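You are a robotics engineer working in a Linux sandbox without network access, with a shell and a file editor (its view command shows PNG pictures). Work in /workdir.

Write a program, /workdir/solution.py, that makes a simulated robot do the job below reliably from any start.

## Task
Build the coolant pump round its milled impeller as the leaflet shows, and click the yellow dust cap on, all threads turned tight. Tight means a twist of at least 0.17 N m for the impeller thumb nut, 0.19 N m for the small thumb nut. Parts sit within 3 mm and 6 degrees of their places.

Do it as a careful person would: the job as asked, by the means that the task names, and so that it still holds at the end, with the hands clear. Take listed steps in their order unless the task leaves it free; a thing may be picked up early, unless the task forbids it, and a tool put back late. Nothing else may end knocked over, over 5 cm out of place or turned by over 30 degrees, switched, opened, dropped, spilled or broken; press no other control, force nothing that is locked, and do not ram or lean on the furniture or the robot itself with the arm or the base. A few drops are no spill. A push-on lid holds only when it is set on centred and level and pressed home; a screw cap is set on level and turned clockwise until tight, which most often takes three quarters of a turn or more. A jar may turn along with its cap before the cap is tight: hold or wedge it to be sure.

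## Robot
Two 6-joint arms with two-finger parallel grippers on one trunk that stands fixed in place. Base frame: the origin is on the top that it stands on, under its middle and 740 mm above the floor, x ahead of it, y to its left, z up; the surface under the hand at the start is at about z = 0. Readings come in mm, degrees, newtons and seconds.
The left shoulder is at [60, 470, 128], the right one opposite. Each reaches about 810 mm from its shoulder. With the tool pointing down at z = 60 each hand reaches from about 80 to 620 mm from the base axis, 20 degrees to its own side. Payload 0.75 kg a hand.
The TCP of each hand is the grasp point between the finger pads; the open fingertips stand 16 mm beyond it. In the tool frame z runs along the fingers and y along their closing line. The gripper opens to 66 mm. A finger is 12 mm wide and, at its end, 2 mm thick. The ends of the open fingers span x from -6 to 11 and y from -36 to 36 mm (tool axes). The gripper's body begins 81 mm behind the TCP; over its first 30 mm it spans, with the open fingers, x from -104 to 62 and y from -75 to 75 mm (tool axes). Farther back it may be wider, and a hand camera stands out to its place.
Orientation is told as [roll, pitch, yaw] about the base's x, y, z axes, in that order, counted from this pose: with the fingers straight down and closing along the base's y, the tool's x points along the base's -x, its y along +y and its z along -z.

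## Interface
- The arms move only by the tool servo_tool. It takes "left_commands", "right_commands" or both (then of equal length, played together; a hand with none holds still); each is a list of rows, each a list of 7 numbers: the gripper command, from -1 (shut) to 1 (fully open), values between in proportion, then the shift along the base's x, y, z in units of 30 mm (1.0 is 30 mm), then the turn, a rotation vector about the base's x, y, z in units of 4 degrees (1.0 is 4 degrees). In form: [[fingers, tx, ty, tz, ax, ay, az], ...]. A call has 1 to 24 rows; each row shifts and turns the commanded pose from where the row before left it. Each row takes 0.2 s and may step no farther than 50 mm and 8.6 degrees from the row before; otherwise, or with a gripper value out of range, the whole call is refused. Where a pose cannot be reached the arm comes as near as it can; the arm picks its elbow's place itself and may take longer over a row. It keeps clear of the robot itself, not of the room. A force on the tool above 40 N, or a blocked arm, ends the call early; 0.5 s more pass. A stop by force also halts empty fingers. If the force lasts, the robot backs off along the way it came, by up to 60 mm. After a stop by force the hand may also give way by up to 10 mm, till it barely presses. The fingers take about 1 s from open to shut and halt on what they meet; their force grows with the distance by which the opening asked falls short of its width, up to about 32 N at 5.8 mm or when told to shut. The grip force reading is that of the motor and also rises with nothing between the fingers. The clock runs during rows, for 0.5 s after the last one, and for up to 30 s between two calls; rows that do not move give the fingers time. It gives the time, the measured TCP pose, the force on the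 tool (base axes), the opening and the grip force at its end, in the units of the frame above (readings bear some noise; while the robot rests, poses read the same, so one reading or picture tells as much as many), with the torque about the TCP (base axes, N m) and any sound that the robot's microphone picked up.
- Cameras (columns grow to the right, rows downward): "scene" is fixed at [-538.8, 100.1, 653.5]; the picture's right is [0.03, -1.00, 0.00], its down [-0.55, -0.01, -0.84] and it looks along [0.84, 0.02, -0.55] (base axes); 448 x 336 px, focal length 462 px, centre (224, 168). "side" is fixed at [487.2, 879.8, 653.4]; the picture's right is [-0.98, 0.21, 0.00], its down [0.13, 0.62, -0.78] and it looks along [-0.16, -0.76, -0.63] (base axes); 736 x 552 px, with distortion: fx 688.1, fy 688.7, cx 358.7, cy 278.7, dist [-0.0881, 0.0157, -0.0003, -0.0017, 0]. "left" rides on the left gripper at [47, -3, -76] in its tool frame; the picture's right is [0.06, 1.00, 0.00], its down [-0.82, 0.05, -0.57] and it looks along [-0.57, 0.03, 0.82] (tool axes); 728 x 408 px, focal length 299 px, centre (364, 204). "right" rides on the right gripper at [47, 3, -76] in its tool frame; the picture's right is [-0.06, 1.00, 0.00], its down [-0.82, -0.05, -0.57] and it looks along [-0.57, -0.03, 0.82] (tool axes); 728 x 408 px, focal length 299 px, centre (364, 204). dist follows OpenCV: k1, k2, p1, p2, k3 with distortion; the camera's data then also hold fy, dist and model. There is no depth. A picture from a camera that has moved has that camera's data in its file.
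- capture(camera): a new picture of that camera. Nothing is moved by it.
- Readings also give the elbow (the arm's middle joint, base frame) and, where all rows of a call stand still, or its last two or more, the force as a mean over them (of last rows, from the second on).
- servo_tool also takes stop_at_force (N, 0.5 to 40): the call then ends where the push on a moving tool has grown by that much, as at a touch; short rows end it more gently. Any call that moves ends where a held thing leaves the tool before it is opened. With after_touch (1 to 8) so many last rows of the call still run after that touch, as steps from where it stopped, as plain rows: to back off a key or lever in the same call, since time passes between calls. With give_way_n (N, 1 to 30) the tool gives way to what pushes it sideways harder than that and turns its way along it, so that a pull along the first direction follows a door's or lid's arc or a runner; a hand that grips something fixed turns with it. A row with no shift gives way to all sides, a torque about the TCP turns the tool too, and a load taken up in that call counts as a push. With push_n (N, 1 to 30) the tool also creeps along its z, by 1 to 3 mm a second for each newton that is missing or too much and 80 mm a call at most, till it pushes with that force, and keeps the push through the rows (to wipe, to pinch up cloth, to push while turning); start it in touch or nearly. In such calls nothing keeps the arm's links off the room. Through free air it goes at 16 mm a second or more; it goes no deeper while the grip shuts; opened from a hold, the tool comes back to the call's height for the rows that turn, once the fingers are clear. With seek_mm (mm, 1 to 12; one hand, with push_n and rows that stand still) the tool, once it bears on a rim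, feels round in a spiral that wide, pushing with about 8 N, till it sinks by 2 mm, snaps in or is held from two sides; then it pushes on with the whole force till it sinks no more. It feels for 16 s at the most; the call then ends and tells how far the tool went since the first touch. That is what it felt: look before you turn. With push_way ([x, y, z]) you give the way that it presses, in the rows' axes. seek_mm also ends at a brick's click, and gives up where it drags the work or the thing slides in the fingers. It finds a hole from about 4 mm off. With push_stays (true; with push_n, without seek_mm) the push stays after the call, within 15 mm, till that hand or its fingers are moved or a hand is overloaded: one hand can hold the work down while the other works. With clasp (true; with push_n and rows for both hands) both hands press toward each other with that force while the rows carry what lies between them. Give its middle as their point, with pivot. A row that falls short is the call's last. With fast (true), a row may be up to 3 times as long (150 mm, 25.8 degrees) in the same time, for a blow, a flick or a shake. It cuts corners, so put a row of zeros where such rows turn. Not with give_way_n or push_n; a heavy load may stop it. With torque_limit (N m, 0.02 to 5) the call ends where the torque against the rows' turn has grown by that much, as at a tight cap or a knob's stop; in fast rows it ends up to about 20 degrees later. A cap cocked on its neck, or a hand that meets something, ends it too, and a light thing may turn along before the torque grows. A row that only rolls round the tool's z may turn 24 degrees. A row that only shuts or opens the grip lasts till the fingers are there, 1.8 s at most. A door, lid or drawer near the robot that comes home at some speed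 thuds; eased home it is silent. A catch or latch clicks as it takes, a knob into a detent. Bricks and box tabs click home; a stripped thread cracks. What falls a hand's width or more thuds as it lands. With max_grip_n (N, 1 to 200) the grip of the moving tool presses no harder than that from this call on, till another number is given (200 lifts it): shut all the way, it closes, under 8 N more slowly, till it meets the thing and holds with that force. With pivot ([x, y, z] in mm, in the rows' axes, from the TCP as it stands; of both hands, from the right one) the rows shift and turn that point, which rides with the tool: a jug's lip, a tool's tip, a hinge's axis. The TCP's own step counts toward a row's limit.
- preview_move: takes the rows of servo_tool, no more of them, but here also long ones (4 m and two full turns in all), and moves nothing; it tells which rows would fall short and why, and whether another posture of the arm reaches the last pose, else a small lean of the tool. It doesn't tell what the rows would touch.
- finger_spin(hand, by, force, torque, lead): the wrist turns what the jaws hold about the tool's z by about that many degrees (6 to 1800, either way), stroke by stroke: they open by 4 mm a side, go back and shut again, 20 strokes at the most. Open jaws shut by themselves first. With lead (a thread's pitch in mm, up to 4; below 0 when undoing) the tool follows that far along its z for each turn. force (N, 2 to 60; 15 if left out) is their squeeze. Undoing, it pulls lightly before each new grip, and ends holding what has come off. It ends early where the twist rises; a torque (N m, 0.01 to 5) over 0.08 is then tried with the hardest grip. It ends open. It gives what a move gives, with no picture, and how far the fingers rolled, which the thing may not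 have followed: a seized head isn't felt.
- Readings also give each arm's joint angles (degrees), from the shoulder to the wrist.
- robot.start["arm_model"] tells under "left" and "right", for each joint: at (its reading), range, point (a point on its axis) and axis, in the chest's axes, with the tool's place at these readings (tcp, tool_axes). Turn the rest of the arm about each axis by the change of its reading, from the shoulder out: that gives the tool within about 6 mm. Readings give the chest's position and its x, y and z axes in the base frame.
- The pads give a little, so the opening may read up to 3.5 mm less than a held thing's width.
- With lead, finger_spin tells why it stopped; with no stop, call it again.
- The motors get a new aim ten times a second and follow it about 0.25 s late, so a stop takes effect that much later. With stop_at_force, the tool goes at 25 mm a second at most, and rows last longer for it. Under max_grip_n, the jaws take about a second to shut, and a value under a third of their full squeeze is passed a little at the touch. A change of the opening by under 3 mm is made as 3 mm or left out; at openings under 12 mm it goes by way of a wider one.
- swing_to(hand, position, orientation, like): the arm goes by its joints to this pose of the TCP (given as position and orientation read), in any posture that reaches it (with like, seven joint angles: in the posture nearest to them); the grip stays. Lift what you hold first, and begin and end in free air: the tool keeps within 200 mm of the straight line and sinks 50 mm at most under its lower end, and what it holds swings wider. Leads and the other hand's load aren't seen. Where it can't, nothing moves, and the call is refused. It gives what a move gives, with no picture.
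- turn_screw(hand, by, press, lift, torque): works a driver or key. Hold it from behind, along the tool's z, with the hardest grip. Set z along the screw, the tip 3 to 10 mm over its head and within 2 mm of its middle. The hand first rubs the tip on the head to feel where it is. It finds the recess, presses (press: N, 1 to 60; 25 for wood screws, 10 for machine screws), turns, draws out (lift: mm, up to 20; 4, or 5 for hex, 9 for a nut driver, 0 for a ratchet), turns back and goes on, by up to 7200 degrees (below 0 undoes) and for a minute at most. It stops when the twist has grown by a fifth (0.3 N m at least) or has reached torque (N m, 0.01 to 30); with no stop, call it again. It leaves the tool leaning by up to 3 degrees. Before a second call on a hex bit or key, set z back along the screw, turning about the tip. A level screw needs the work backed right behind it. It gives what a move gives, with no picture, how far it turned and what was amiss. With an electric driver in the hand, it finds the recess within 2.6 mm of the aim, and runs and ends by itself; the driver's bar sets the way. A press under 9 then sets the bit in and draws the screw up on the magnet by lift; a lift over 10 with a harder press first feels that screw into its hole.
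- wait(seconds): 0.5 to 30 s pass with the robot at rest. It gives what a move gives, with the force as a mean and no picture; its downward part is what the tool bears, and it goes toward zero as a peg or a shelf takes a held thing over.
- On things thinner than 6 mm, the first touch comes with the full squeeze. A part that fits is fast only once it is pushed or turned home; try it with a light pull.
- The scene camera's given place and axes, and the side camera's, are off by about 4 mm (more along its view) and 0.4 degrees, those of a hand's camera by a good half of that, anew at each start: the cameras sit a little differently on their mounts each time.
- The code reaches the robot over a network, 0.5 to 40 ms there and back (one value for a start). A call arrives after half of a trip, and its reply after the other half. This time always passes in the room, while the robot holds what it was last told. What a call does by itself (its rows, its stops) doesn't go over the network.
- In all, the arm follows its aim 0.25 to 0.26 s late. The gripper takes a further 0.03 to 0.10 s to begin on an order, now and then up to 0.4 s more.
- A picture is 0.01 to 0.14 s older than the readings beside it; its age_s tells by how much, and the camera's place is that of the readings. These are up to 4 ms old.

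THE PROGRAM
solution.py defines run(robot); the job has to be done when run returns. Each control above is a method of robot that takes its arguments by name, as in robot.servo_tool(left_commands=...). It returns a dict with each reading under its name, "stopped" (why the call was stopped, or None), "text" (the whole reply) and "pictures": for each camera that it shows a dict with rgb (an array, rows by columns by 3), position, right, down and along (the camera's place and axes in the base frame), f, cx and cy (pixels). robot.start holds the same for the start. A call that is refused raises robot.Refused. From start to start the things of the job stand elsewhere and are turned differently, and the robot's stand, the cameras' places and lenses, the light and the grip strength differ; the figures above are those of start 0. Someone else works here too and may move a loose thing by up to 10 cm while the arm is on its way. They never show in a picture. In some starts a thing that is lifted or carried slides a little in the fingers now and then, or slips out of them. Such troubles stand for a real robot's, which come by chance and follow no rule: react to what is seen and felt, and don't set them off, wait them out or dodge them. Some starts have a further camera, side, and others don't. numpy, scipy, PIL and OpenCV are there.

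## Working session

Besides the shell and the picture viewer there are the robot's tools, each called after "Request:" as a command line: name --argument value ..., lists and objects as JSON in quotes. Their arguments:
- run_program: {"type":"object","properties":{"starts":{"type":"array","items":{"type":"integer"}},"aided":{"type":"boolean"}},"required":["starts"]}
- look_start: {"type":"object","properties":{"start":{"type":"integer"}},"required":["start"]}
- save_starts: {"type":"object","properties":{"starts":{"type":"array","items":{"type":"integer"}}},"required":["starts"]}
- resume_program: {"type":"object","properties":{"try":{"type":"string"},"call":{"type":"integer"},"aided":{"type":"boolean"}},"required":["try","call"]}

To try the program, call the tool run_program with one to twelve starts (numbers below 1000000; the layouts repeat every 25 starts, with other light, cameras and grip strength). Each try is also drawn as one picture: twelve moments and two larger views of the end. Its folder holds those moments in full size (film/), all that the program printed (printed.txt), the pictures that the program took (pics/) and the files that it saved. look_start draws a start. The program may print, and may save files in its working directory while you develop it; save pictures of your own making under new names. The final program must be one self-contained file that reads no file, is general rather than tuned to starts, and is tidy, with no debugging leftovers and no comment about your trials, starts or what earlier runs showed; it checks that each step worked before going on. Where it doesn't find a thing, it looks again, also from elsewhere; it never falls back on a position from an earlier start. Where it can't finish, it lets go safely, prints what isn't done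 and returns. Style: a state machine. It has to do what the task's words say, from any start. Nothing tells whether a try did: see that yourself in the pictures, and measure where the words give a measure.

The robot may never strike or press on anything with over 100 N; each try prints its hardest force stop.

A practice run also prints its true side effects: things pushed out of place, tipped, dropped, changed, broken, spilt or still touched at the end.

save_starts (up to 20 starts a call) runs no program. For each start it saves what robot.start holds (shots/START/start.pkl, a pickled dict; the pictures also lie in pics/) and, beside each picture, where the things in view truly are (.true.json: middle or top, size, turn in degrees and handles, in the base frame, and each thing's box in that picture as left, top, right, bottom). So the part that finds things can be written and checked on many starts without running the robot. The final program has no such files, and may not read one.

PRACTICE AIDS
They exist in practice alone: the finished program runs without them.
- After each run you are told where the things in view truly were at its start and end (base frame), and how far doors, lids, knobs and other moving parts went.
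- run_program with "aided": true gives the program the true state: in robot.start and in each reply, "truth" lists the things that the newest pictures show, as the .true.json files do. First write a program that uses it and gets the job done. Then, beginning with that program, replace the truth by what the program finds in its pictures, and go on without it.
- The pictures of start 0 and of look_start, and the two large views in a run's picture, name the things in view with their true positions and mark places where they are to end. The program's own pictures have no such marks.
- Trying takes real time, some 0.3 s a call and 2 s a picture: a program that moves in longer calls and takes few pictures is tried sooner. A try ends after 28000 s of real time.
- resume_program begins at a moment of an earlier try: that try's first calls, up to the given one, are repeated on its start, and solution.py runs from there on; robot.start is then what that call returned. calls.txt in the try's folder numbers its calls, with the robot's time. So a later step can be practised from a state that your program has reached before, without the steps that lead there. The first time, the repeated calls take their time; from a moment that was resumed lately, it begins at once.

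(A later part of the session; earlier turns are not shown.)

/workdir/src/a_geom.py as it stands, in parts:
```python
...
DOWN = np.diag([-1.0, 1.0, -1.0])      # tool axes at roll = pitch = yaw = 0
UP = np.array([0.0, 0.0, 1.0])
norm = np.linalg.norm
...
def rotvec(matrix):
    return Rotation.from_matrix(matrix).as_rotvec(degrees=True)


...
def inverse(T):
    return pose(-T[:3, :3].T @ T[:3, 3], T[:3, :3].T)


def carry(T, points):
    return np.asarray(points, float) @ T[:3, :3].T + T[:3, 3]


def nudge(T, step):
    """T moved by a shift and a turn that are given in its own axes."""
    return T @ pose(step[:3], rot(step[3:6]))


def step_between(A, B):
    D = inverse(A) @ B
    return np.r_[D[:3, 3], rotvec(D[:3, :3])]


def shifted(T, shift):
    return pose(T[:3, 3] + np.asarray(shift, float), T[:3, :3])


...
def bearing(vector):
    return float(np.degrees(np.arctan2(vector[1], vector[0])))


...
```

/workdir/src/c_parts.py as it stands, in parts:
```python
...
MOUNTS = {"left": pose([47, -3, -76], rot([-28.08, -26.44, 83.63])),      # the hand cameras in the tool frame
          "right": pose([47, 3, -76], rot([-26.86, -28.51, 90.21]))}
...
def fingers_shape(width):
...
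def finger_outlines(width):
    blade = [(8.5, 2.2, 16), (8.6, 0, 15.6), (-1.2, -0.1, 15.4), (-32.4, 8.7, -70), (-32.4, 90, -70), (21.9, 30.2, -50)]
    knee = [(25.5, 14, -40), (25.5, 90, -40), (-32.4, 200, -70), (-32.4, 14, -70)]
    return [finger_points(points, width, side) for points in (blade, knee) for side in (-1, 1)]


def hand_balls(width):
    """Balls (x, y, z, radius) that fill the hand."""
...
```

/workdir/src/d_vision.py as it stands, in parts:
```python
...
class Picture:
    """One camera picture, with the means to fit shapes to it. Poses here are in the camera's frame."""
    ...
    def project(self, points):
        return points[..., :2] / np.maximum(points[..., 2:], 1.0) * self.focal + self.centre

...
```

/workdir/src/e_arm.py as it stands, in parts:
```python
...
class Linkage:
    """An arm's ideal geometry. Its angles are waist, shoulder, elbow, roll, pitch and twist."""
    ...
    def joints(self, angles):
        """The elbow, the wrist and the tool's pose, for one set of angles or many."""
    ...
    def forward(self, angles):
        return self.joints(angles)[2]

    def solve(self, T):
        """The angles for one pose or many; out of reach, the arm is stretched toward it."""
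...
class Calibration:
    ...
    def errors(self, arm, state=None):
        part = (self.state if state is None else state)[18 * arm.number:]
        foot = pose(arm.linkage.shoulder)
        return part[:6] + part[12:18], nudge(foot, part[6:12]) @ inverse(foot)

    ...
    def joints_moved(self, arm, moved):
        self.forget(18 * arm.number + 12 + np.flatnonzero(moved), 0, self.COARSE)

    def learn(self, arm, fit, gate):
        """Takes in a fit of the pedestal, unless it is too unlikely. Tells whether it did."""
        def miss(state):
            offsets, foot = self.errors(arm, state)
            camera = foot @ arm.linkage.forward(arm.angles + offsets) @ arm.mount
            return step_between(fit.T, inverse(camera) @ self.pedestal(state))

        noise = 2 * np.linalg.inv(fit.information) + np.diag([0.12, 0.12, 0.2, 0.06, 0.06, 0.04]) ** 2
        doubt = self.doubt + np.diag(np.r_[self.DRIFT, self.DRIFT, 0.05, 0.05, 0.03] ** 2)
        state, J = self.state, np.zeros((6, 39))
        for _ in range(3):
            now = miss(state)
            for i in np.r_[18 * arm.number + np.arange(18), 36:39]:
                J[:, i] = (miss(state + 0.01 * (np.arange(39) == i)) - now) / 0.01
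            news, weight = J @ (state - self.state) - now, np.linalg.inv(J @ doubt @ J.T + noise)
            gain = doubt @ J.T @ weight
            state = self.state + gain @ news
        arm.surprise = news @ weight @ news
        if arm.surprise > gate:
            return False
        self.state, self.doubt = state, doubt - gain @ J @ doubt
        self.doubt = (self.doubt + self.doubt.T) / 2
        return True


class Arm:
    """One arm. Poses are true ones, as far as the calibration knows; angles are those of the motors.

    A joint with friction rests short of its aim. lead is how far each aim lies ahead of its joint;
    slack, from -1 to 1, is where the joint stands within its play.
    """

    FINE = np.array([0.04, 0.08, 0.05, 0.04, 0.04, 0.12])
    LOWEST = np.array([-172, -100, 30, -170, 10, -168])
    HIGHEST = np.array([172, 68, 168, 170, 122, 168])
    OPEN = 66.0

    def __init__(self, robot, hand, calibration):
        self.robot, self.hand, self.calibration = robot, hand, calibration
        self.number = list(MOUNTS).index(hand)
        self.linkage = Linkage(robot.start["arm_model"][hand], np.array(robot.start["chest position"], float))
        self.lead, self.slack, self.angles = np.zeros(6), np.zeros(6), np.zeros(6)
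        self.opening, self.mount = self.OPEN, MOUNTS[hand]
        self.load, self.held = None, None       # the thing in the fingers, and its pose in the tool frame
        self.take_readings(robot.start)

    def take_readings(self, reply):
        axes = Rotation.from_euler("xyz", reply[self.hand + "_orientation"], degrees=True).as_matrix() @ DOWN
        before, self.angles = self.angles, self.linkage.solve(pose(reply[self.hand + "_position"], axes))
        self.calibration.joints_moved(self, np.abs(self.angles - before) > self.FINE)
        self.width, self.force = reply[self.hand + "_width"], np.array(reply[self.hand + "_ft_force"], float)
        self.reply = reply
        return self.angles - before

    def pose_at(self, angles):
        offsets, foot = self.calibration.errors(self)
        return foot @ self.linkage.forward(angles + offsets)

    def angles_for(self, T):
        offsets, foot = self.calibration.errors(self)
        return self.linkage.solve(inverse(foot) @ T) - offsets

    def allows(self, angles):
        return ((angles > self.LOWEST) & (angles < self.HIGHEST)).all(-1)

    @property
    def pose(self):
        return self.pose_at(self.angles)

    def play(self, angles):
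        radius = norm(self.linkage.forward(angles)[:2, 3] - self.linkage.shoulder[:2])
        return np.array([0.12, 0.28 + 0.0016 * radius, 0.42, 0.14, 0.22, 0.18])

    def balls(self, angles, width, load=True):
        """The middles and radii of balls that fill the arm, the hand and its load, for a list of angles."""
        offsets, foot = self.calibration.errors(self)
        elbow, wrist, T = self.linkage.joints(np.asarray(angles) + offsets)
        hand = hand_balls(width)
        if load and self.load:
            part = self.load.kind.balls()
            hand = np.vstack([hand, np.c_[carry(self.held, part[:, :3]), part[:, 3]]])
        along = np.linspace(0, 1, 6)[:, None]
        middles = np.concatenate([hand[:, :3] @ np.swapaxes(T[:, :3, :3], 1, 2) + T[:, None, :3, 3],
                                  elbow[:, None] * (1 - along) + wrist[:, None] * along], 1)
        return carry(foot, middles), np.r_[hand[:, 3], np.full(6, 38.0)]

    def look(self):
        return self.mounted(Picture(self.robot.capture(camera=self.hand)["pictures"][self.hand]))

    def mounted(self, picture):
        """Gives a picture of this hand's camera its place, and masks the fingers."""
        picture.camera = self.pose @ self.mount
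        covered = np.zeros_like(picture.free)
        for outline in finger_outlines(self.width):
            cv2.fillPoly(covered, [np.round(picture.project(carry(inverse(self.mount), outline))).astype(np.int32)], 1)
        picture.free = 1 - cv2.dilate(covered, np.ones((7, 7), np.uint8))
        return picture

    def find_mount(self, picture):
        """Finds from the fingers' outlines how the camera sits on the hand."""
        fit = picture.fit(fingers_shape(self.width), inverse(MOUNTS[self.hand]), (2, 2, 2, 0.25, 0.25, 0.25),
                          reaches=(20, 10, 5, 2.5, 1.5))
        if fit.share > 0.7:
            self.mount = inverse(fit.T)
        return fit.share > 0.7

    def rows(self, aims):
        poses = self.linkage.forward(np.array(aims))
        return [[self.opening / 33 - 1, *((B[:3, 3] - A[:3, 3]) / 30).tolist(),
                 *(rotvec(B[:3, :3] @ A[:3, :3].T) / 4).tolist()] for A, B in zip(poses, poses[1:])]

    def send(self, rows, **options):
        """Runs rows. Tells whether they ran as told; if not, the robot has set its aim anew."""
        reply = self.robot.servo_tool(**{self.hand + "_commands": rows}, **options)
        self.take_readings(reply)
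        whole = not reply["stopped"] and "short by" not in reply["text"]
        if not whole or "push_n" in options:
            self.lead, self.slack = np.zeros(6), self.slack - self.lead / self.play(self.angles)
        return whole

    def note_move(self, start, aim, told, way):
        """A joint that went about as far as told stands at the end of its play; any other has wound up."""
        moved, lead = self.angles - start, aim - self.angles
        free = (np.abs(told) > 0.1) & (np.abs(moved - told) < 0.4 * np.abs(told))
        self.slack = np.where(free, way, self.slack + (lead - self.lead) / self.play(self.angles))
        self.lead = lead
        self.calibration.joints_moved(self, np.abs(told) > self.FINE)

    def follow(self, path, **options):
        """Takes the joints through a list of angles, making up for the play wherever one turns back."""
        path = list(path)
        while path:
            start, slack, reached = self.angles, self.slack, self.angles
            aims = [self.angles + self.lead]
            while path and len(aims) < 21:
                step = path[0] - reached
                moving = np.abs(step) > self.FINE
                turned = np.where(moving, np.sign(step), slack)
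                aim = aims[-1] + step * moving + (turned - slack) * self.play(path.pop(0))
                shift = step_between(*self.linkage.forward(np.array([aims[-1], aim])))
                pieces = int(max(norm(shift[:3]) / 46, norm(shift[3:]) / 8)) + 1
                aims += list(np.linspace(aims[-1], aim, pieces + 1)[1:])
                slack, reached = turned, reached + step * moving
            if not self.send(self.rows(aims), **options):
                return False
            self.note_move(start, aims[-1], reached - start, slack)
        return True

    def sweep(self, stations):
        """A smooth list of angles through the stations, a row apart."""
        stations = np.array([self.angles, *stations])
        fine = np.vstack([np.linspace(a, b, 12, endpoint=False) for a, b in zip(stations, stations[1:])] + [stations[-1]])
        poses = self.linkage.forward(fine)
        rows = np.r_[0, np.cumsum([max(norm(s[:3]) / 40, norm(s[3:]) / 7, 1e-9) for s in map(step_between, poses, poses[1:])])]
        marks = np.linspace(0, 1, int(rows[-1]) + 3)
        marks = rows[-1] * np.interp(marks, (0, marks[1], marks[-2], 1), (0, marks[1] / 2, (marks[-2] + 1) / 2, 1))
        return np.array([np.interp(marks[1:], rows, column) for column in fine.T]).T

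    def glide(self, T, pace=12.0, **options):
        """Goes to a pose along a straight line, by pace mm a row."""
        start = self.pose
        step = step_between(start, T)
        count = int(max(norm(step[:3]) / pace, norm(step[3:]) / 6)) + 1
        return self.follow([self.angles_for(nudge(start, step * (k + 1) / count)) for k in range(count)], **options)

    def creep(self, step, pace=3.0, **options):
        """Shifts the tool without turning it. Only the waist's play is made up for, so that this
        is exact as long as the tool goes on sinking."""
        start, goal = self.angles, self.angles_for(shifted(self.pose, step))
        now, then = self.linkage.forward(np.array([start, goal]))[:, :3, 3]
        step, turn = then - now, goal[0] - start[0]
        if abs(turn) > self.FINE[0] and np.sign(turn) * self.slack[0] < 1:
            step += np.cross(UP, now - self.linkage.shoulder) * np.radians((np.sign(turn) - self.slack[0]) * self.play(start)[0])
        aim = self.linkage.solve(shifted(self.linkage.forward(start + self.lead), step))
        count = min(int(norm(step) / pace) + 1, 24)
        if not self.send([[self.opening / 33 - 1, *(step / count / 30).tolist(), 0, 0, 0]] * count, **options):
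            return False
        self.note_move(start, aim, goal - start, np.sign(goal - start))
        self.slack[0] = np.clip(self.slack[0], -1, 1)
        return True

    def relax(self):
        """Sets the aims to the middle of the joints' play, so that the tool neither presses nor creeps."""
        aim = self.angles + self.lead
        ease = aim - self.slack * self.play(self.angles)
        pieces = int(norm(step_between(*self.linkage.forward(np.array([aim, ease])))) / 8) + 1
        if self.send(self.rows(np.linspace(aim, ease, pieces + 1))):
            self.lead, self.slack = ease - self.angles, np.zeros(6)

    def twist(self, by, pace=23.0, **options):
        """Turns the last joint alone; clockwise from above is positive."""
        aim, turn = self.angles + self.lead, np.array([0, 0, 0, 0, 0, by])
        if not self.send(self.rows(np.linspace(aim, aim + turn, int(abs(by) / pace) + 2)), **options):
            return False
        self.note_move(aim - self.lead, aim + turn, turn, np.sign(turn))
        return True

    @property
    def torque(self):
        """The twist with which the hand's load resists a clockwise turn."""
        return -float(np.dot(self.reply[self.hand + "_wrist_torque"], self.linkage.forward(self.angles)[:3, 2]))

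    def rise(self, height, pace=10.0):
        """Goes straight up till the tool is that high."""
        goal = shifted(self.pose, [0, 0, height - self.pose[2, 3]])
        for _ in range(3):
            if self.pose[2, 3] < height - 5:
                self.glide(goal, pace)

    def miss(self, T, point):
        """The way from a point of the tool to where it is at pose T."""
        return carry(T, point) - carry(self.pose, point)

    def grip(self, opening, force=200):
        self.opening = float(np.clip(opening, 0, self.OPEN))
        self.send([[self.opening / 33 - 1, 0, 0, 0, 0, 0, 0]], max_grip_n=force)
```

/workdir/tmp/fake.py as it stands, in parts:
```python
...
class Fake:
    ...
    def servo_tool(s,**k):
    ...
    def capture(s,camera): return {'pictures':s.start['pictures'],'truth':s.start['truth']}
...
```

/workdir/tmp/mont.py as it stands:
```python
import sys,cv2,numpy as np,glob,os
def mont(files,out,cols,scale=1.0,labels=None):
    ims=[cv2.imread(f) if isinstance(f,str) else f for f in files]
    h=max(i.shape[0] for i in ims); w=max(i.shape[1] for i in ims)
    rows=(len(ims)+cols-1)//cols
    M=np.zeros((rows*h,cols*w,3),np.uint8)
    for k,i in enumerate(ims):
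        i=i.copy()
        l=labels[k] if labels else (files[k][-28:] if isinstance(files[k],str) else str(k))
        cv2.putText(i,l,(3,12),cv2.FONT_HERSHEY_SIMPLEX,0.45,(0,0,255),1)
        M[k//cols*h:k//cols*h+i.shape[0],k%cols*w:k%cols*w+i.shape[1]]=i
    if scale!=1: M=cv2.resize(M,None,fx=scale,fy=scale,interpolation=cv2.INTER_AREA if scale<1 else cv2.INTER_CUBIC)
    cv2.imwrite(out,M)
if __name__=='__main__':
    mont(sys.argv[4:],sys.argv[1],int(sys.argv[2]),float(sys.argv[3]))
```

```bash
cd /workdir; cat dev/x_id.py; sed -n 1,400p runs/013_start14/printed.txt | grep -n -E "start |first|relax|shut|turn |more|back" | cut -c1-230 | sed -n 1,60p
```

```text
def run(robot):
    L=Lab(robot); R=L.robot; left,right=L.arms['left'],L.arms['right']; rec=[]; rng=np.random.default_rng(1)
    def note(arm,tag): r=arm.reply; rec.append(dict(tag=tag,hand=arm.hand,aim=arm.angles+arm.lead,q=arm.angles.copy(),F=arm.force.copy(),T=r[arm.hand+'_wrist_torque'],stopped=r['stopped'],t=r['time'],slack=arm.slack.copy()))
    def sync(arm,C): arm.lead=arm.linkage.solve(C)-arm.angles
    def tw(arm,tag):
        for to in (-150,-60,30,120,30,-60,-150,-60): arm.twist(to-arm.angles[5]); note(arm,tag)
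    def swing(arm,C):
        r=R.swing_to(hand=arm.hand,position=C[:3,3].tolist(),orientation=Rotation.from_matrix(C[:3,:3]@DOWN).as_euler('xyz',degrees=True).tolist()); arm.take_readings(r); sync(arm,C); note(arm,'swing'); L.say('swing',C[:3,3],r[arm.hand+'_position'],r[arm.hand+'_orientation'],r['time'],r['text'].split('chest axes')[-1][50:])
    try:
        note(left,'start'); note(right,'start')
        r=R.preview_move(right_commands=[[1,0,0,-1,0,0,0]]); print(r.keys(),r['text'])
        sh=right.linkage.shoulder; A=right.linkage.forward(right.angles)
        for turn in (0,45,90,135):
            B=pose(sh*[1,1,0]+polar(138,90,20),rot_z(90+turn)@DOWN); U=shifted(B,[0,0,120])
            rows=[[.5,*((Y[:3,3]-X[:3,3])/30).tolist(),*(rotvec(Y[:3,:3]@X[:3,:3].T)/4).tolist()] for X,Y in((A,U),(U,B))]
            print(turn,R.preview_move(right_commands=rows)['text'])
        tw(left,'A')
        T=right.linkage.forward(right.angles); sync(right,pose(T[:3,3]+[0,0,6],DOWN)); tw(right,'B')
        swing(left,pose([300,300,250],rot_z(-35)@DOWN)); tw(left,'S')
        left.twist(100,torque_limit=.02); note(left,'stop'); L.say(left.reply['stopped']); tw(left,'R')
        L.park(right)
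        for arm in (left,):
            sh=arm.linkage.shoulder*[1,1,0]
            for k,(r,z) in enumerate([(160,60),(160,250),(250,160),(330,60),(330,280),(420,160),(480,60),(500,220),(560,70),(540,150),(400,330)]):
                C=pose(sh+polar(r,10,z+40),rot_z(10+rng.uniform(-100,100))@DOWN)
                L.travel(arm,C); note(arm,'travel')
                if k==0: swing(arm,C)
                for dz in (-25,-5,-5,-5,25,5,5,5):
                    aim=arm.linkage.solve(shifted(arm.linkage.forward(arm.angles+arm.lead),[0,0,dz]))
                    ok=arm.send([[1,0,0,dz/30/max(abs(dz)//8,1),0,0,0]]*max(abs(dz)//8,1))
                    if ok: arm.lead=aim-arm.angles
                    else: L.say(arm.reply['text'].split('chest axes')[-1][50:])
                    note(arm,f'z{dz}')
                arm.slack=np.array([0,-1,-1,0,1,0.])
    finally: pickle.dump(rec,open('log.pkl','wb'))
204:== checkpoint s_first at call 245
205:[245] start tip [0.55 0.02 8.03] tilt 2.2 j6 -4.1 w 21.2 F [ 1.3  5.8 15.9] Tq -0.025 slack [-0.62  1.13  2.45 -8.83 -3.2  -0.54]  []
207:[246] first tip [-0.23  0.04  4.21] tilt 0.1 j6 140.2 w 20.6 F [ -3.8 -10.7  -0.8] Tq 0.068 slack [-8.29  0.8   2.07  6.78 -1.04  1.  ]  []
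208:[247] relax tip [-0.28  0.14  4.36] tilt 1.0 j6 141.1 w 20.6 F [ -2.1 -14.   -8. ] Tq -0.070 slack [0. 0. 0. 0. 0. 0.]  []
210:[249]  back tip [ 1.19 -3.91 11.5 ] tilt 0.9 j6 -135.3 w 30.7 F [ -3.9 -15.7  -4.4] Tq -0.020 slack [  5.79  -0.05   3.47 -10.43  -8.25  -1.  ]  []
211:[252] shut tip [-1.81  0.08 18.49] tilt 2.0 j6 -137.3 w 20.6 F [ -5.8 -13.   -0.6] Tq 0.008 slack [0. 0. 0. 0. 0. 0.]  []
212:[253] turn tip [-0.65 -0.92 16.96] tilt 1.1 j6 132.4 w 20.6 F [ -5.9 -13.5  -0.5] Tq 0.035 slack [-3.38  1.12 -5.1   3.64 10.97  1.  ]  []
214:[256]  back tip [-2.23  2.31 18.31] tilt 2.1 j6 -134.2 w 31.6 F [ -4.7 -16.   -5.1] Tq -0.021 slack [ 1.99 -0.06  0.18  0.65 -1.08 -1.  ]  []
215:[259] shut tip [-3.52  0.81 11.88] tilt 1.6 j6 -135.3 w 20.6 F [ -2.4 -10.1   0.2] Tq 0.023 slack [0. 0. 0. 0. 0. 0.]  []
216:[260] turn tip [-0.75 -0.38  8.64] tilt 0.7 j6 134.3 w 20.6 F [ -6.6 -19.2  -0.8] Tq 0.011 slack [-5.    1.07 -5.74  5.05 11.06  1.  ]  []
218:[263]  back tip [-3.41  0.55 12.89] tilt 1.8 j6 -134.6 w 31.6 F [-0.8 -1.9  2.5] Tq -0.036 slack [ 1.14  0.19 -0.24 -2.63  0.61 -1.  ]  []
219:[266] shut tip [-1.21 -0.19  7.69] tilt 1.8 j6 -135.2 w 20.6 F [ -4.7 -16.9  -0.4] Tq -0.022 slack [0. 0. 0. 0. 0. 0.]  []
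220:[267] turn tip [-0.76 -0.73  6.04] tilt 0.8 j6 134.8 w 20.6 F [ -3.9 -15.5   0.3] Tq 0.011 slack [-3.66  0.73 -3.63  5.64  8.32  1.  ]  []
222:[270]  back tip [-1.16 -0.46  8.2 ] tilt 1.9 j6 -134.8 w 31.6 F [-2.2 -6.6  0.3] Tq 0.006 slack [ 0.97  0.36 -1.23 -2.1   2.66 -1.  ]  []
223:[273] shut tip [-1.96  0.18  7.6 ] tilt 1.9 j6 -136.1 w 20.6 F [ 1.2 -2.3  4.7] Tq -0.010 slack [0. 0. 0. 0. 0. 0.]  []
224:[274] turn tip [-0.7  -0.92  5.18] tilt 1.6 j6 133.5 w 20.6 F [-1.2 -4.4  0.1] Tq -0.003 slack [-2.61  0.42 -2.79  1.93  5.9   1.  ]  []
226:[277]  back tip [-1.48 -2.46  9.22] tilt 2.5 j6 -134.6 w 31.6 F [-1.9 -8.  -0.5] Tq 0.008 slack [-0.25  0.33 -0.64 -4.66  2.06 -1.  ]  []
227:[280] shut tip [ 0.12 -0.86  4.63] tilt 2.3 j6 -135.9 w 20.6 F [-2.  -9.6  0.5] Tq -0.001 slack [0. 0. 0. 0. 0. 0.]  []
228:[281] turn tip [-0.15  0.58  3.4 ] tilt 1.6 j6 133.9 w 20.6 F [ -3.3 -14.7   1.1] Tq -0.010 slack [-1.26  0.22 -1.42  5.12  2.97  1.  ]  []
230:[285] shut tip [ 0.22 -0.8   4.85] tilt 2.5 j6 -135.3 w 20.6 F [ -2.9 -10.5   0.6] Tq -0.030 slack [ 1.78  0.15 -0.67 -2.06  1.39 -1.  ]  []
231:[286] turn tip [-0.19  0.42  3.8 ] tilt 1.6 j6 134.1 w 20.6 F [ -3.9 -10.4   0.1] Tq 0.082 slack [-0.41  0.27 -1.57  4.61  3.45  1.  ]  []
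233:[289]  back tip [ 1.05 -2.02  4.76] tilt 2.8 j6 -134.3 w 30.7 F [ -4.1 -13.9  -4.6] Tq -0.007 slack [ 1.32  0.3  -1.27 -4.1   2.64 -1.  ]  []
234:[292] shut tip [-0.71 -0.46  6.28] tilt 3.0 j6 -135.8 w 20.6 F [-2.3 -6.7  1.6] Tq 0.018 slack [0. 0. 0. 0. 0. 0.]  []
235:[293] turn tip [-0.54 -0.42  5.23] tilt 2.3 j6 134.0 w 20.6 F [ -5.3 -15.9  -0.4] Tq 0.017 slack [-2.97  0.13 -0.92  5.63  2.12  1.  ]  []
237:[296]  back tip [-0.11 -1.42  4.68] tilt 3.2 j6 -134.6 w 30.4 F [ -4.6 -11.9  -4.4] Tq -0.007 slack [-0.31  0.13 -1.25 -1.53  2.92 -1.  ]  []
238:[299] shut tip [-1.64  0.09  5.08] tilt 3.1 j6 -135.0 w 20.6 F [1.9 4.6 5.1] Tq -0.008 slack [0. 0. 0. 0. 0. 0.]  []
239:[300] turn tip [ 0.71 -1.23  3.45] tilt 2.7 j6 52.0 w 20.9 F [-2.3 -3.6  0. ] Tq -0.165 slack [ 0.65  0.55 -1.56  1.24  7.99 -1.49] stopped in row 10 (right hand): the torque grew by []
242:[302] more 52.7 1.26 Tq 0.141 20.6 []
243:[303] more 54.3 1.65 Tq 0.146 20.6 []
244:[304] more 56.0 1.94 Tq 0.186 20.6 []
245:[305] more 58.3 1.72 Tq 0.242 20.6 []
246:[306] more 60.2 1.75 Tq 0.284 20.6 []
247:[307] more 61.9 2.06 Tq 0.311 20.6 []
363:[432] start tip [ 1.    0.12 14.27] tilt 1.4 j6 -64.3 w 23.5 F [ 1.8  5.2 17.6] Tq 0.017 slack [-0.47  1.24  1.73  1.1  -2.97 -0.94]  []
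365:[433] first tip [-0.54  0.41 12.19] tilt 0.5 j6 138.9 w 23.5 F [ 2.2  6.6 15.7] Tq 0.020 slack [ 0.93  1.4   0.17 -4.34  1.63  1.  ]  []
366:[434] relax tip [-0.48  0.46 12.21] tilt 0.3 j6 139.5 w 23.5 F [3.  7.8 7.3] Tq -0.031 slack [0. 0. 0. 0. 0. 0.]  []
368:[436]  back tip [-1.33  1.96  9.4 ] tilt 1.1 j6 -134.5 w 34.5 F [ 2.2  5.7 -0.9] Tq 0.050 slack [ 0.31  0.07 -1.23 -2.28  2.63 -1.  ]  []
369:[439] shut tip [-0.72 -0.91  7.74] tilt 0.6 j6 -135.1 w 23.5 F [ 5.4 14.1  0.8] Tq -0.009 slack [0. 0. 0. 0. 0. 0.]  []
370:[440] turn tip [ 1.32 -0.58  7.64] tilt 0.6 j6 133.9 w 23.5 F [2.2 5.4 0.1] Tq 0.070 slack [ 1.42  0.06 -0.29  1.43  0.62  1.  ]  []
372:[443]  back tip [ 0.81 -1.65  7.94] tilt 0.3 j6 -133.8 w 33.6 F [3.8 9.7 1.8] Tq -0.008 slack [ 0.85  0.1  -0.33  1.13 -0.53 -1.  ]  []
373:[446] shut tip [ 0.06 -0.08 10.84] tilt 0.6 j6 -134.9 w 23.5 F [0.8 6.4 0.2] Tq -0.028 slack [0. 0. 0. 0. 0. 0.]  []
374:[447] turn tip [ 0.14  0.06 10.34] tilt 0.9 j6 134.4 w 23.5 F [ 7.1 18.   3.4] Tq 0.002 slack [ 0.16  0.16 -0.82 -0.12  2.15  1.  ]  []
376:[450]  back tip [ 2.47 -0.96 10.12] tilt 0.8 j6 -134.1 w 34.5 F [ 5.6 11.4  2.1] Tq -0.044 slack [-0.19  0.15 -0.99  2.53  0.85 -1.  ]  []
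377:[453] shut tip [-1.77 -2.59  6.39] tilt 1.1 j6 -135.2 w 23.5 F [ 5.1 12.  -1.3] Tq 0.046 slack [0. 0. 0. 0. 0. 0.]  []
378:[454] turn tip [ 3.59 -4.2   7.12] tilt 1.0 j6 134.1 w 23.5 F [4.3 6.6 1.8] Tq 0.118 slack [ 4.16  0.05  0.17  2.05 -3.64  1.  ]  []
380:[457]  back tip [ 0.42 -5.66  6.77] tilt 0.4 j6 -134.8 w 33.6 F [-1.1 -3.7 -5.8] Tq 0.028 slack [ 5.53  0.29 -0.8  -3.11 -3.61 -1.  ]  []
381:[460] shut tip [ 4.19  1.56 17.48] tilt 1.5 j6 -136.3 w 23.2 F [ 3.1 10.5 -0.4] Tq -0.028 slack [0. 0. 0. 0. 0. 0.]  []
382:[461] turn tip [14.86  3.83 17.41] tilt 1.7 j6 -60.0 w 0.0 F [ 1.3 -0.9 -1.2] Tq -0.067 slack [ -6.4   -0.01   1.49   0.94  10.45 -17.84] stopped in row 4 (right hand): the held thing left []
385:[463] more -58.3 0.31 Tq 0.025 0.0 []
386:[464] more -56.4 0.4 Tq 0.046 0.0 []
387:[465] more -54.3 0.28 Tq -0.006 0.0 []
388:[466] more -52.3 0.32 Tq 0.106 0.0 []
389:[467] more -50.4 0.33 Tq 0.015 0.0 []
390:[468] more -48.3 0.25 Tq -0.006 0.0 []
391:[469] more -46.3 0.23 Tq 0.053 0.0 []
392:[470] more -44.0 -0.03 Tq 0.012 0.0 []
393:[471] more -42.0 -0.04 Tq 0.043 0.0 []
394:[472] more -39.9 -0.1 Tq -0.039 0.0 []
395:[473] more -38.2 0.15 Tq 0.063 0.0 []
396:[474] more -36.5 0.47 Tq 0.055 0.0 []
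```

```bash
cd /workdir; cp -r src tmp/src_old; python3 - <<'E'
s=open('src/e_arm.py').read()
head=s[:s.index('class Arm:')]
head=head.replace("""        arm.surprise = news @ weight @ news
        if arm.surprise > gate:
            return False
""","""        if news @ weight @ news > gate:
            return False
""")
arm='''class Arm:
    """One arm. Poses are true ones, as far as the calibration knows; angles are those of the motors.

    A soft joint with friction rests off its aim: by its droop, and by its play times slack, which is
    1 or -1 after it has moved, less after its aim has turned back, and more while it presses on something.
    """

    FINE = np.array([0.04, 0.08, 0.05, 0.04, 0.04, 0.12])
    LOWEST = np.array([-172, -100, 30, -170, 10, -168])
    HIGHEST = np.array([172, 68, 168, 170, 122, 168])
    OPEN = 66.0

    def __init__(self, robot, hand, calibration):
        self.robot, self.hand, self.calibration = robot, hand, calibration
        self.number = list(MOUNTS).index(hand)
        self.linkage = Linkage(robot.start["arm_model"][hand], np.array(robot.start["chest position"], float))
        self.angles, self.trim = np.zeros(6), np.zeros(6)       # trim is what the model of the droop misses
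        self.opening, self.mount = self.OPEN, MOUNTS[hand]
        self.load, self.held = None, None       # the thing in the fingers, and its pose in the tool frame
        self.take_readings(robot.start)
        self.aim, self.adrift = self.angles + self.droop(self.angles), True

    def take_readings(self, reply):
        axes = Rotation.from_euler("xyz", reply[self.hand + "_orientation"], degrees=True).as_matrix() @ DOWN
        before, self.angles = self.angles, self.linkage.solve(pose(reply[self.hand + "_position"], axes))
        self.calibration.joints_moved(self, np.abs(self.angles - before) > self.FINE)
        self.width, self.reply = reply[self.hand + "_width"], reply

    def pose_at(self, angles):
        offsets, foot = self.calibration.errors(self)
        return foot @ self.linkage.forward(angles + offsets)

    def angles_for(self, T):
        offsets, foot = self.calibration.errors(self)
        return self.linkage.solve(inverse(foot) @ T) - offsets

    def allows(self, angles):
        return ((angles > self.LOWEST) & (angles < self.HIGHEST)).all(-1)

    @property
    def pose(self):
        return self.pose_at(self.angles)

    def miss(self, T, point):
        """The way from a point of the tool to where it is at pose T."""
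        return carry(T, point) - carry(self.pose, point)

    @property
    def torque(self):
        """The twist with which the hand's load resists a clockwise turn."""
        return -float(np.dot(self.reply[self.hand + "_wrist_torque"], self.linkage.forward(self.angles)[:3, 2]))

    @property
    def push(self):
        """The force with which the hand presses down."""
        return self.reply[self.hand + "_ft_force"][2]

    def droop(self, angles):
        elbow, wrist, T = self.linkage.joints(angles)
        elbow, wrist, tool = (norm((point - self.linkage.shoulder)[:2]) for point in (elbow, wrist, T[:3, 3]))
        elbow *= np.sign(angles[1] + bearing(self.linkage.upper[::-2]))
        weight = self.load.kind.weight if self.load else 0
        return np.array([0, -0.0026 * wrist - weight * tool / 2300,
                         -0.00155 * (wrist - elbow) - weight * (tool - elbow) / 4000, 0, 0.05, 0])

    def play(self, angles):
        radius = norm((self.linkage.joints(angles)[1] - self.linkage.shoulder)[:2])
        return np.array([0.12, 0.25 + 0.0018 * radius, 0.5, 0.11, 0.26, 0.16])

    def aim_for(self, angles, slack):
        return angles + self.droop(angles) + self.trim + slack * self.play(angles)

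    @property
    def slack(self):
        return (self.aim - self.aim_for(self.angles, 0)) / self.play(self.angles)

    def balls(self, angles, width, load=True):
        """The middles and radii of balls that fill the arm, the hand and its load, for a list of angles."""
        offsets, foot = self.calibration.errors(self)
        elbow, wrist, T = self.linkage.joints(np.asarray(angles) + offsets)
        hand = hand_balls(width)
        if load and self.load:
            part = self.load.kind.balls()
            hand = np.vstack([hand, np.c_[carry(self.held, part[:, :3]), part[:, 3]]])
        along = np.linspace(0, 1, 6)[:, None]
        middles = np.concatenate([hand[:, :3] @ np.swapaxes(T[:, :3, :3], 1, 2) + T[:, None, :3, 3],
                                  elbow[:, None] * (1 - along) + wrist[:, None] * along], 1)
        return carry(foot, middles), np.r_[hand[:, 3], np.full(6, 38.0)]

    def look(self):
        return self.mounted(Picture(self.robot.capture(camera=self.hand)["pictures"][self.hand]))

    def mounted(self, picture):
        """Gives a picture of this hand's camera its place, and masks the fingers."""
        picture.camera = self.pose @ self.mount
        covered = np.zeros_like(picture.free)
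        for outline in finger_outlines(self.width):
            cv2.fillPoly(covered, [np.round(picture.project(carry(inverse(self.mount), outline))).astype(np.int32)], 1)
        picture.free = 1 - cv2.dilate(covered, np.ones((7, 7), np.uint8))
        return picture

    def find_mount(self, picture):
        """Finds from the fingers' outlines how the camera sits on the hand."""
        fit = picture.fit(fingers_shape(self.width), inverse(MOUNTS[self.hand]), (2, 2, 2, 0.25, 0.25, 0.25),
                          reaches=(20, 10, 5, 2.5, 1.5))
        if fit.share > 0.7:
            self.mount = inverse(fit.T)
        return fit.share > 0.7

    def anchor(self):
        """Makes the robot's aim known again after a call that ended early. The hand has to be in free air."""
        if self.adrift:
            aim = self.aim_for(self.angles, 0)
            T = self.linkage.forward(aim)
            orientation = Rotation.from_matrix(T[:3, :3] @ DOWN).as_euler("xyz", degrees=True)
            try:
                reply = self.robot.swing_to(hand=self.hand, position=T[:3, 3].tolist(), orientation=orientation.tolist(),
                                            like=list(self.reply[self.hand + "_joint angles"]))
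            except self.robot.Refused:
                return
            self.take_readings(reply)
            self.aim, self.adrift = aim, bool(reply["stopped"])

    def rows(self, aims):
        poses = self.linkage.forward(np.array(aims))
        return [[self.opening / 33 - 1, *((B[:3, 3] - A[:3, 3]) / 30).tolist(),
                 *(rotvec(B[:3, :3] @ A[:3, :3].T) / 4).tolist()] for A, B in zip(poses, poses[1:])]

    def reaches(self, poses):
        """Asks the robot whether it can go through these poses."""
        rows = self.rows([self.aim, *(self.angles_for(T) for T in poses)])
        return "fall short" not in self.robot.preview_move(**{self.hand + "_commands": rows})["text"]

    def send(self, aims, told=np.zeros(6), way=np.zeros(6), **options):
        """Takes the aim through a list of angles, so that the joints move as told, at last in the given way.

        Tells whether the call ran to its end.
        """
        start = self.angles
        reply = self.robot.servo_tool(**{self.hand + "_commands": self.rows([self.aim, *aims])}, **options)
        self.take_readings(reply)
        self.calibration.joints_moved(self, np.abs(told) > self.FINE)
        if reply["stopped"] or "short by" in reply["text"]:
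            self.aim, self.adrift = self.angles, True
            return False
        self.aim = aims[-1]
        free = (np.abs(told) > 0.1) & (np.abs(self.angles - start - told) < 0.4 * np.abs(told))
        limit = 0.1 + 0.4 * self.play(self.angles)
        self.trim = np.clip(self.trim + free * (self.aim - self.aim_for(self.angles, way)), -limit, limit)
        return True

    def bridge(self, start, end, shift=46, turn=8):
        """Angles from start to end that lie a row apart at most."""
        step = step_between(*self.linkage.forward(np.array([start, end])))
        return list(np.linspace(start, end, int(max(norm(step[:3]) / shift, norm(step[3:]) / turn)) + 2)[1:])

    def follow(self, path):
        """Takes the joints through a list of angles, making up for the play wherever one turns back."""
        path = list(path)
        while path:
            start, slack, reached, aims = self.angles, np.clip(self.slack, -1, 1), self.angles, []
            while path and len(aims) < 20:
                step = path.pop(0) - reached
                moving = np.abs(step) > self.FINE
                slack, reached = np.where(moving, np.sign(step), slack), reached + step * moving
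                aims += self.bridge(aims[-1] if aims else self.aim, self.aim_for(reached, slack))
            if not self.send(aims[:24], reached - start, slack):
                return False
        return True

    def sweep(self, stations):
        """A smooth list of angles through the stations, a row apart."""
        stations = np.array([self.angles, *stations])
        fine = np.vstack([np.linspace(a, b, 12, endpoint=False) for a, b in zip(stations, stations[1:])] + [stations[-1]])
        poses = self.linkage.forward(fine)
        shifts = norm(np.diff(poses[:, :3, 3], axis=0), axis=1)
        turns = norm(rotvec(poses[1:, :3, :3] @ np.swapaxes(poses[:-1, :3, :3], 1, 2)), axis=1)
        rows = np.r_[0, np.cumsum(np.maximum(shifts / 40, turns / 7) + 1e-9)]
        marks = np.linspace(0, 1, int(rows[-1]) + 3)
        marks = rows[-1] * np.interp(marks, (0, marks[1], marks[-2], 1), (0, marks[1] / 2, (marks[-2] + 1) / 2, 1))
        return np.array([np.interp(marks[1:], rows, column) for column in fine.T]).T

    def glide(self, T, pace=12.0):
        """Goes to a pose along a straight line, by pace mm a row."""
        start = self.pose
        step = step_between(start, T)
        count = int(max(norm(step[:3]) / pace, norm(step[3:]) / 6)) + 1
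        return self.follow([self.angles_for(nudge(start, step * (k + 1) / count)) for k in range(count)])

    def rise(self, height, pace=10.0):
        """Goes straight up till the tool is that high."""
        goal = shifted(self.pose, [0, 0, height - self.pose[2, 3]])
        for _ in range(3):
            if self.pose[2, 3] < height - 5:
                self.glide(goal, pace)

    def creep(self, step, pace=3.0):
        """Shifts the tool without turning it. Only the waist's play is made up for, so that this
        is exact as long as the tool goes on sinking."""
        goal = self.angles_for(shifted(self.pose, step))
        now, then = self.linkage.forward(np.array([self.angles, goal]))[:, :3, 3]
        step, told, slack = then - now, goal - self.angles, self.slack[0]
        if abs(told[0]) > self.FINE[0] and np.sign(told[0]) * slack < 1:
            step += np.cross(UP, now - self.linkage.shoulder) * np.radians((np.sign(told[0]) - slack) * self.play(goal)[0])
        start, count = self.linkage.forward(self.aim), min(int(norm(step) / pace) + 1, 24)
        return self.send([self.linkage.solve(shifted(start, step * (k + 1) / count)) for k in range(count)],
                         told, np.sign(told))

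    def ease(self):
        """Takes back so much of the aim that the tool no longer presses."""
        self.send(self.bridge(self.aim, self.aim_for(self.angles, np.clip(self.slack, -0.9, 0.9)), shift=4))

    def twist(self, by, **options):
        """Turns the last joint alone; clockwise from above is positive."""
        turn = np.array([0, 0, 0, 0, 0, by])
        return self.send(np.linspace(self.aim, self.aim + turn, int(abs(by) / 23) + 2)[1:], turn, np.sign(turn), **options)

    def grip(self, opening, force=200):
        self.opening = float(np.clip(opening, 0, self.OPEN))
        self.send([self.aim], max_grip_n=force)


'''
open('src/e_arm.py','w').write(head+arm)
E
grep -n "told\|rotvec" src/a_geom.py; python3 - <<'E'
import pickle
s=pickle.load(open('/workdir/shots/0/start.pkl','rb')); print([k for k in s]); print(s['arm_model']['left'])
E
```

```text
26:def rotvec(matrix):
27:    return Rotation.from_matrix(matrix).as_rotvec(degrees=True)
53:    return np.r_[D[:3, 3], rotvec(D[:3, :3])]
['stopped', 'text', 'time', 'left_position', 'left_orientation', 'left_ft_force', 'left_wrist_torque', 'left_width', 'left_grasp_force', 'left_joint angles', 'left_elbow', 'right_position', 'right_orientation', 'right_ft_force', 'right_wrist_torque', 'right_width', 'right_grasp_force', 'right_joint angles', 'right_elbow', 'chest position', 'chest axes', 'pictures', 'arm_model']
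{'at': [49.53, 2.95, 0.0, 81.2, -0.01, 96.44, 49.45], 'range': [[-175.0, 175.0], [-104.0, 70.0], [0.0, 0.0], [2.0, 178.0], [-175.0, 175.0], [-105.0, 126.0], [-175.0, 175.0]], 'point': [[60.0, 470.0, -48.0], [60.0, 470.0, 0.0], [60.0, 470.0, 0.0], [108.6, 413.0, 296.6], [237.8, 261.6, 317.0], [302.3, 186.0, 327.2], [301.6, 186.8, 222.4]], 'axis': [[0.0, 0.0, -1.0], [0.7607, 0.6491, 0.0], [0.0, 0.0, 0.0], [0.7607, 0.6491, 0.0], [-0.6457, 0.7568, -0.1019], [0.7607, 0.6491, 0.0001], [0.0066, -0.0079, 0.9999]], 'slides': [False, False, False, False, False, False, False], 'tcp': [301.1, 187.5, 127.4], 'tool_axes': [[-1.0, 0.0006, 0.0058], [0.0006, 1.0, 0.0079], [-0.0058, 0.0079, -1.0]]}
```

```bash
cd /workdir; cat > tmp/c2.py <<'E'
import sys; sys.path.insert(0,'/workdir/dev')
from lib import *
def classes(pic):
    logs=np.log(cv2.GaussianBlur(pic.rgb.astype(np.float32),(0,0),.7)+12)
    light,red,blue=logs.mean(2),logs[...,0]-logs[...,1],logs[...,2]-logs[...,1]
    wood=(red>.07)&(red<.45)&(blue<-.08)&(blue>-.55)&(light>4.1)
    t=[np.median(c[wood]) for c in (light,red,blue)]
    light,red,blue=light-t[0],red-t[1],blue-t[2]
    lab=np.zeros(light.shape,np.uint8)
    grey=(blue-red>.15)|(red<-.085)
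    lab[grey]=1
    lab[(grey&(light<-.4))|(light<-1.)]=2
    lab[(blue<-.13)&(red<.12)]=3
    lab[(red<-.27)&(blue>-.1)]=4
    lab[(red<-.2)&(blue>.42)]=5
    return lab
PAL=np.array([(60,90,130),(255,255,255),(0,0,0),(0,230,255),(0,200,0),(255,60,0)],np.uint8)
if __name__=='__main__':
    ims=[]
    for n,c in [(0,'left'),(3,'right'),(6,'left'),(13,'side'),(17,'left'),(20,'right')]:
        p=Picture(pickle.load(open(f'/workdir/shots/{n}/start.pkl','rb'))['pictures'][c]); ims+=[p.rgb[:408,:728,::-1],PAL[classes(p)][:408,:728]]
    mont(ims,'/workdir/tmp/a.png',4,.68)
E
python3 tmp/c2.py
```

```text
(no output)
```

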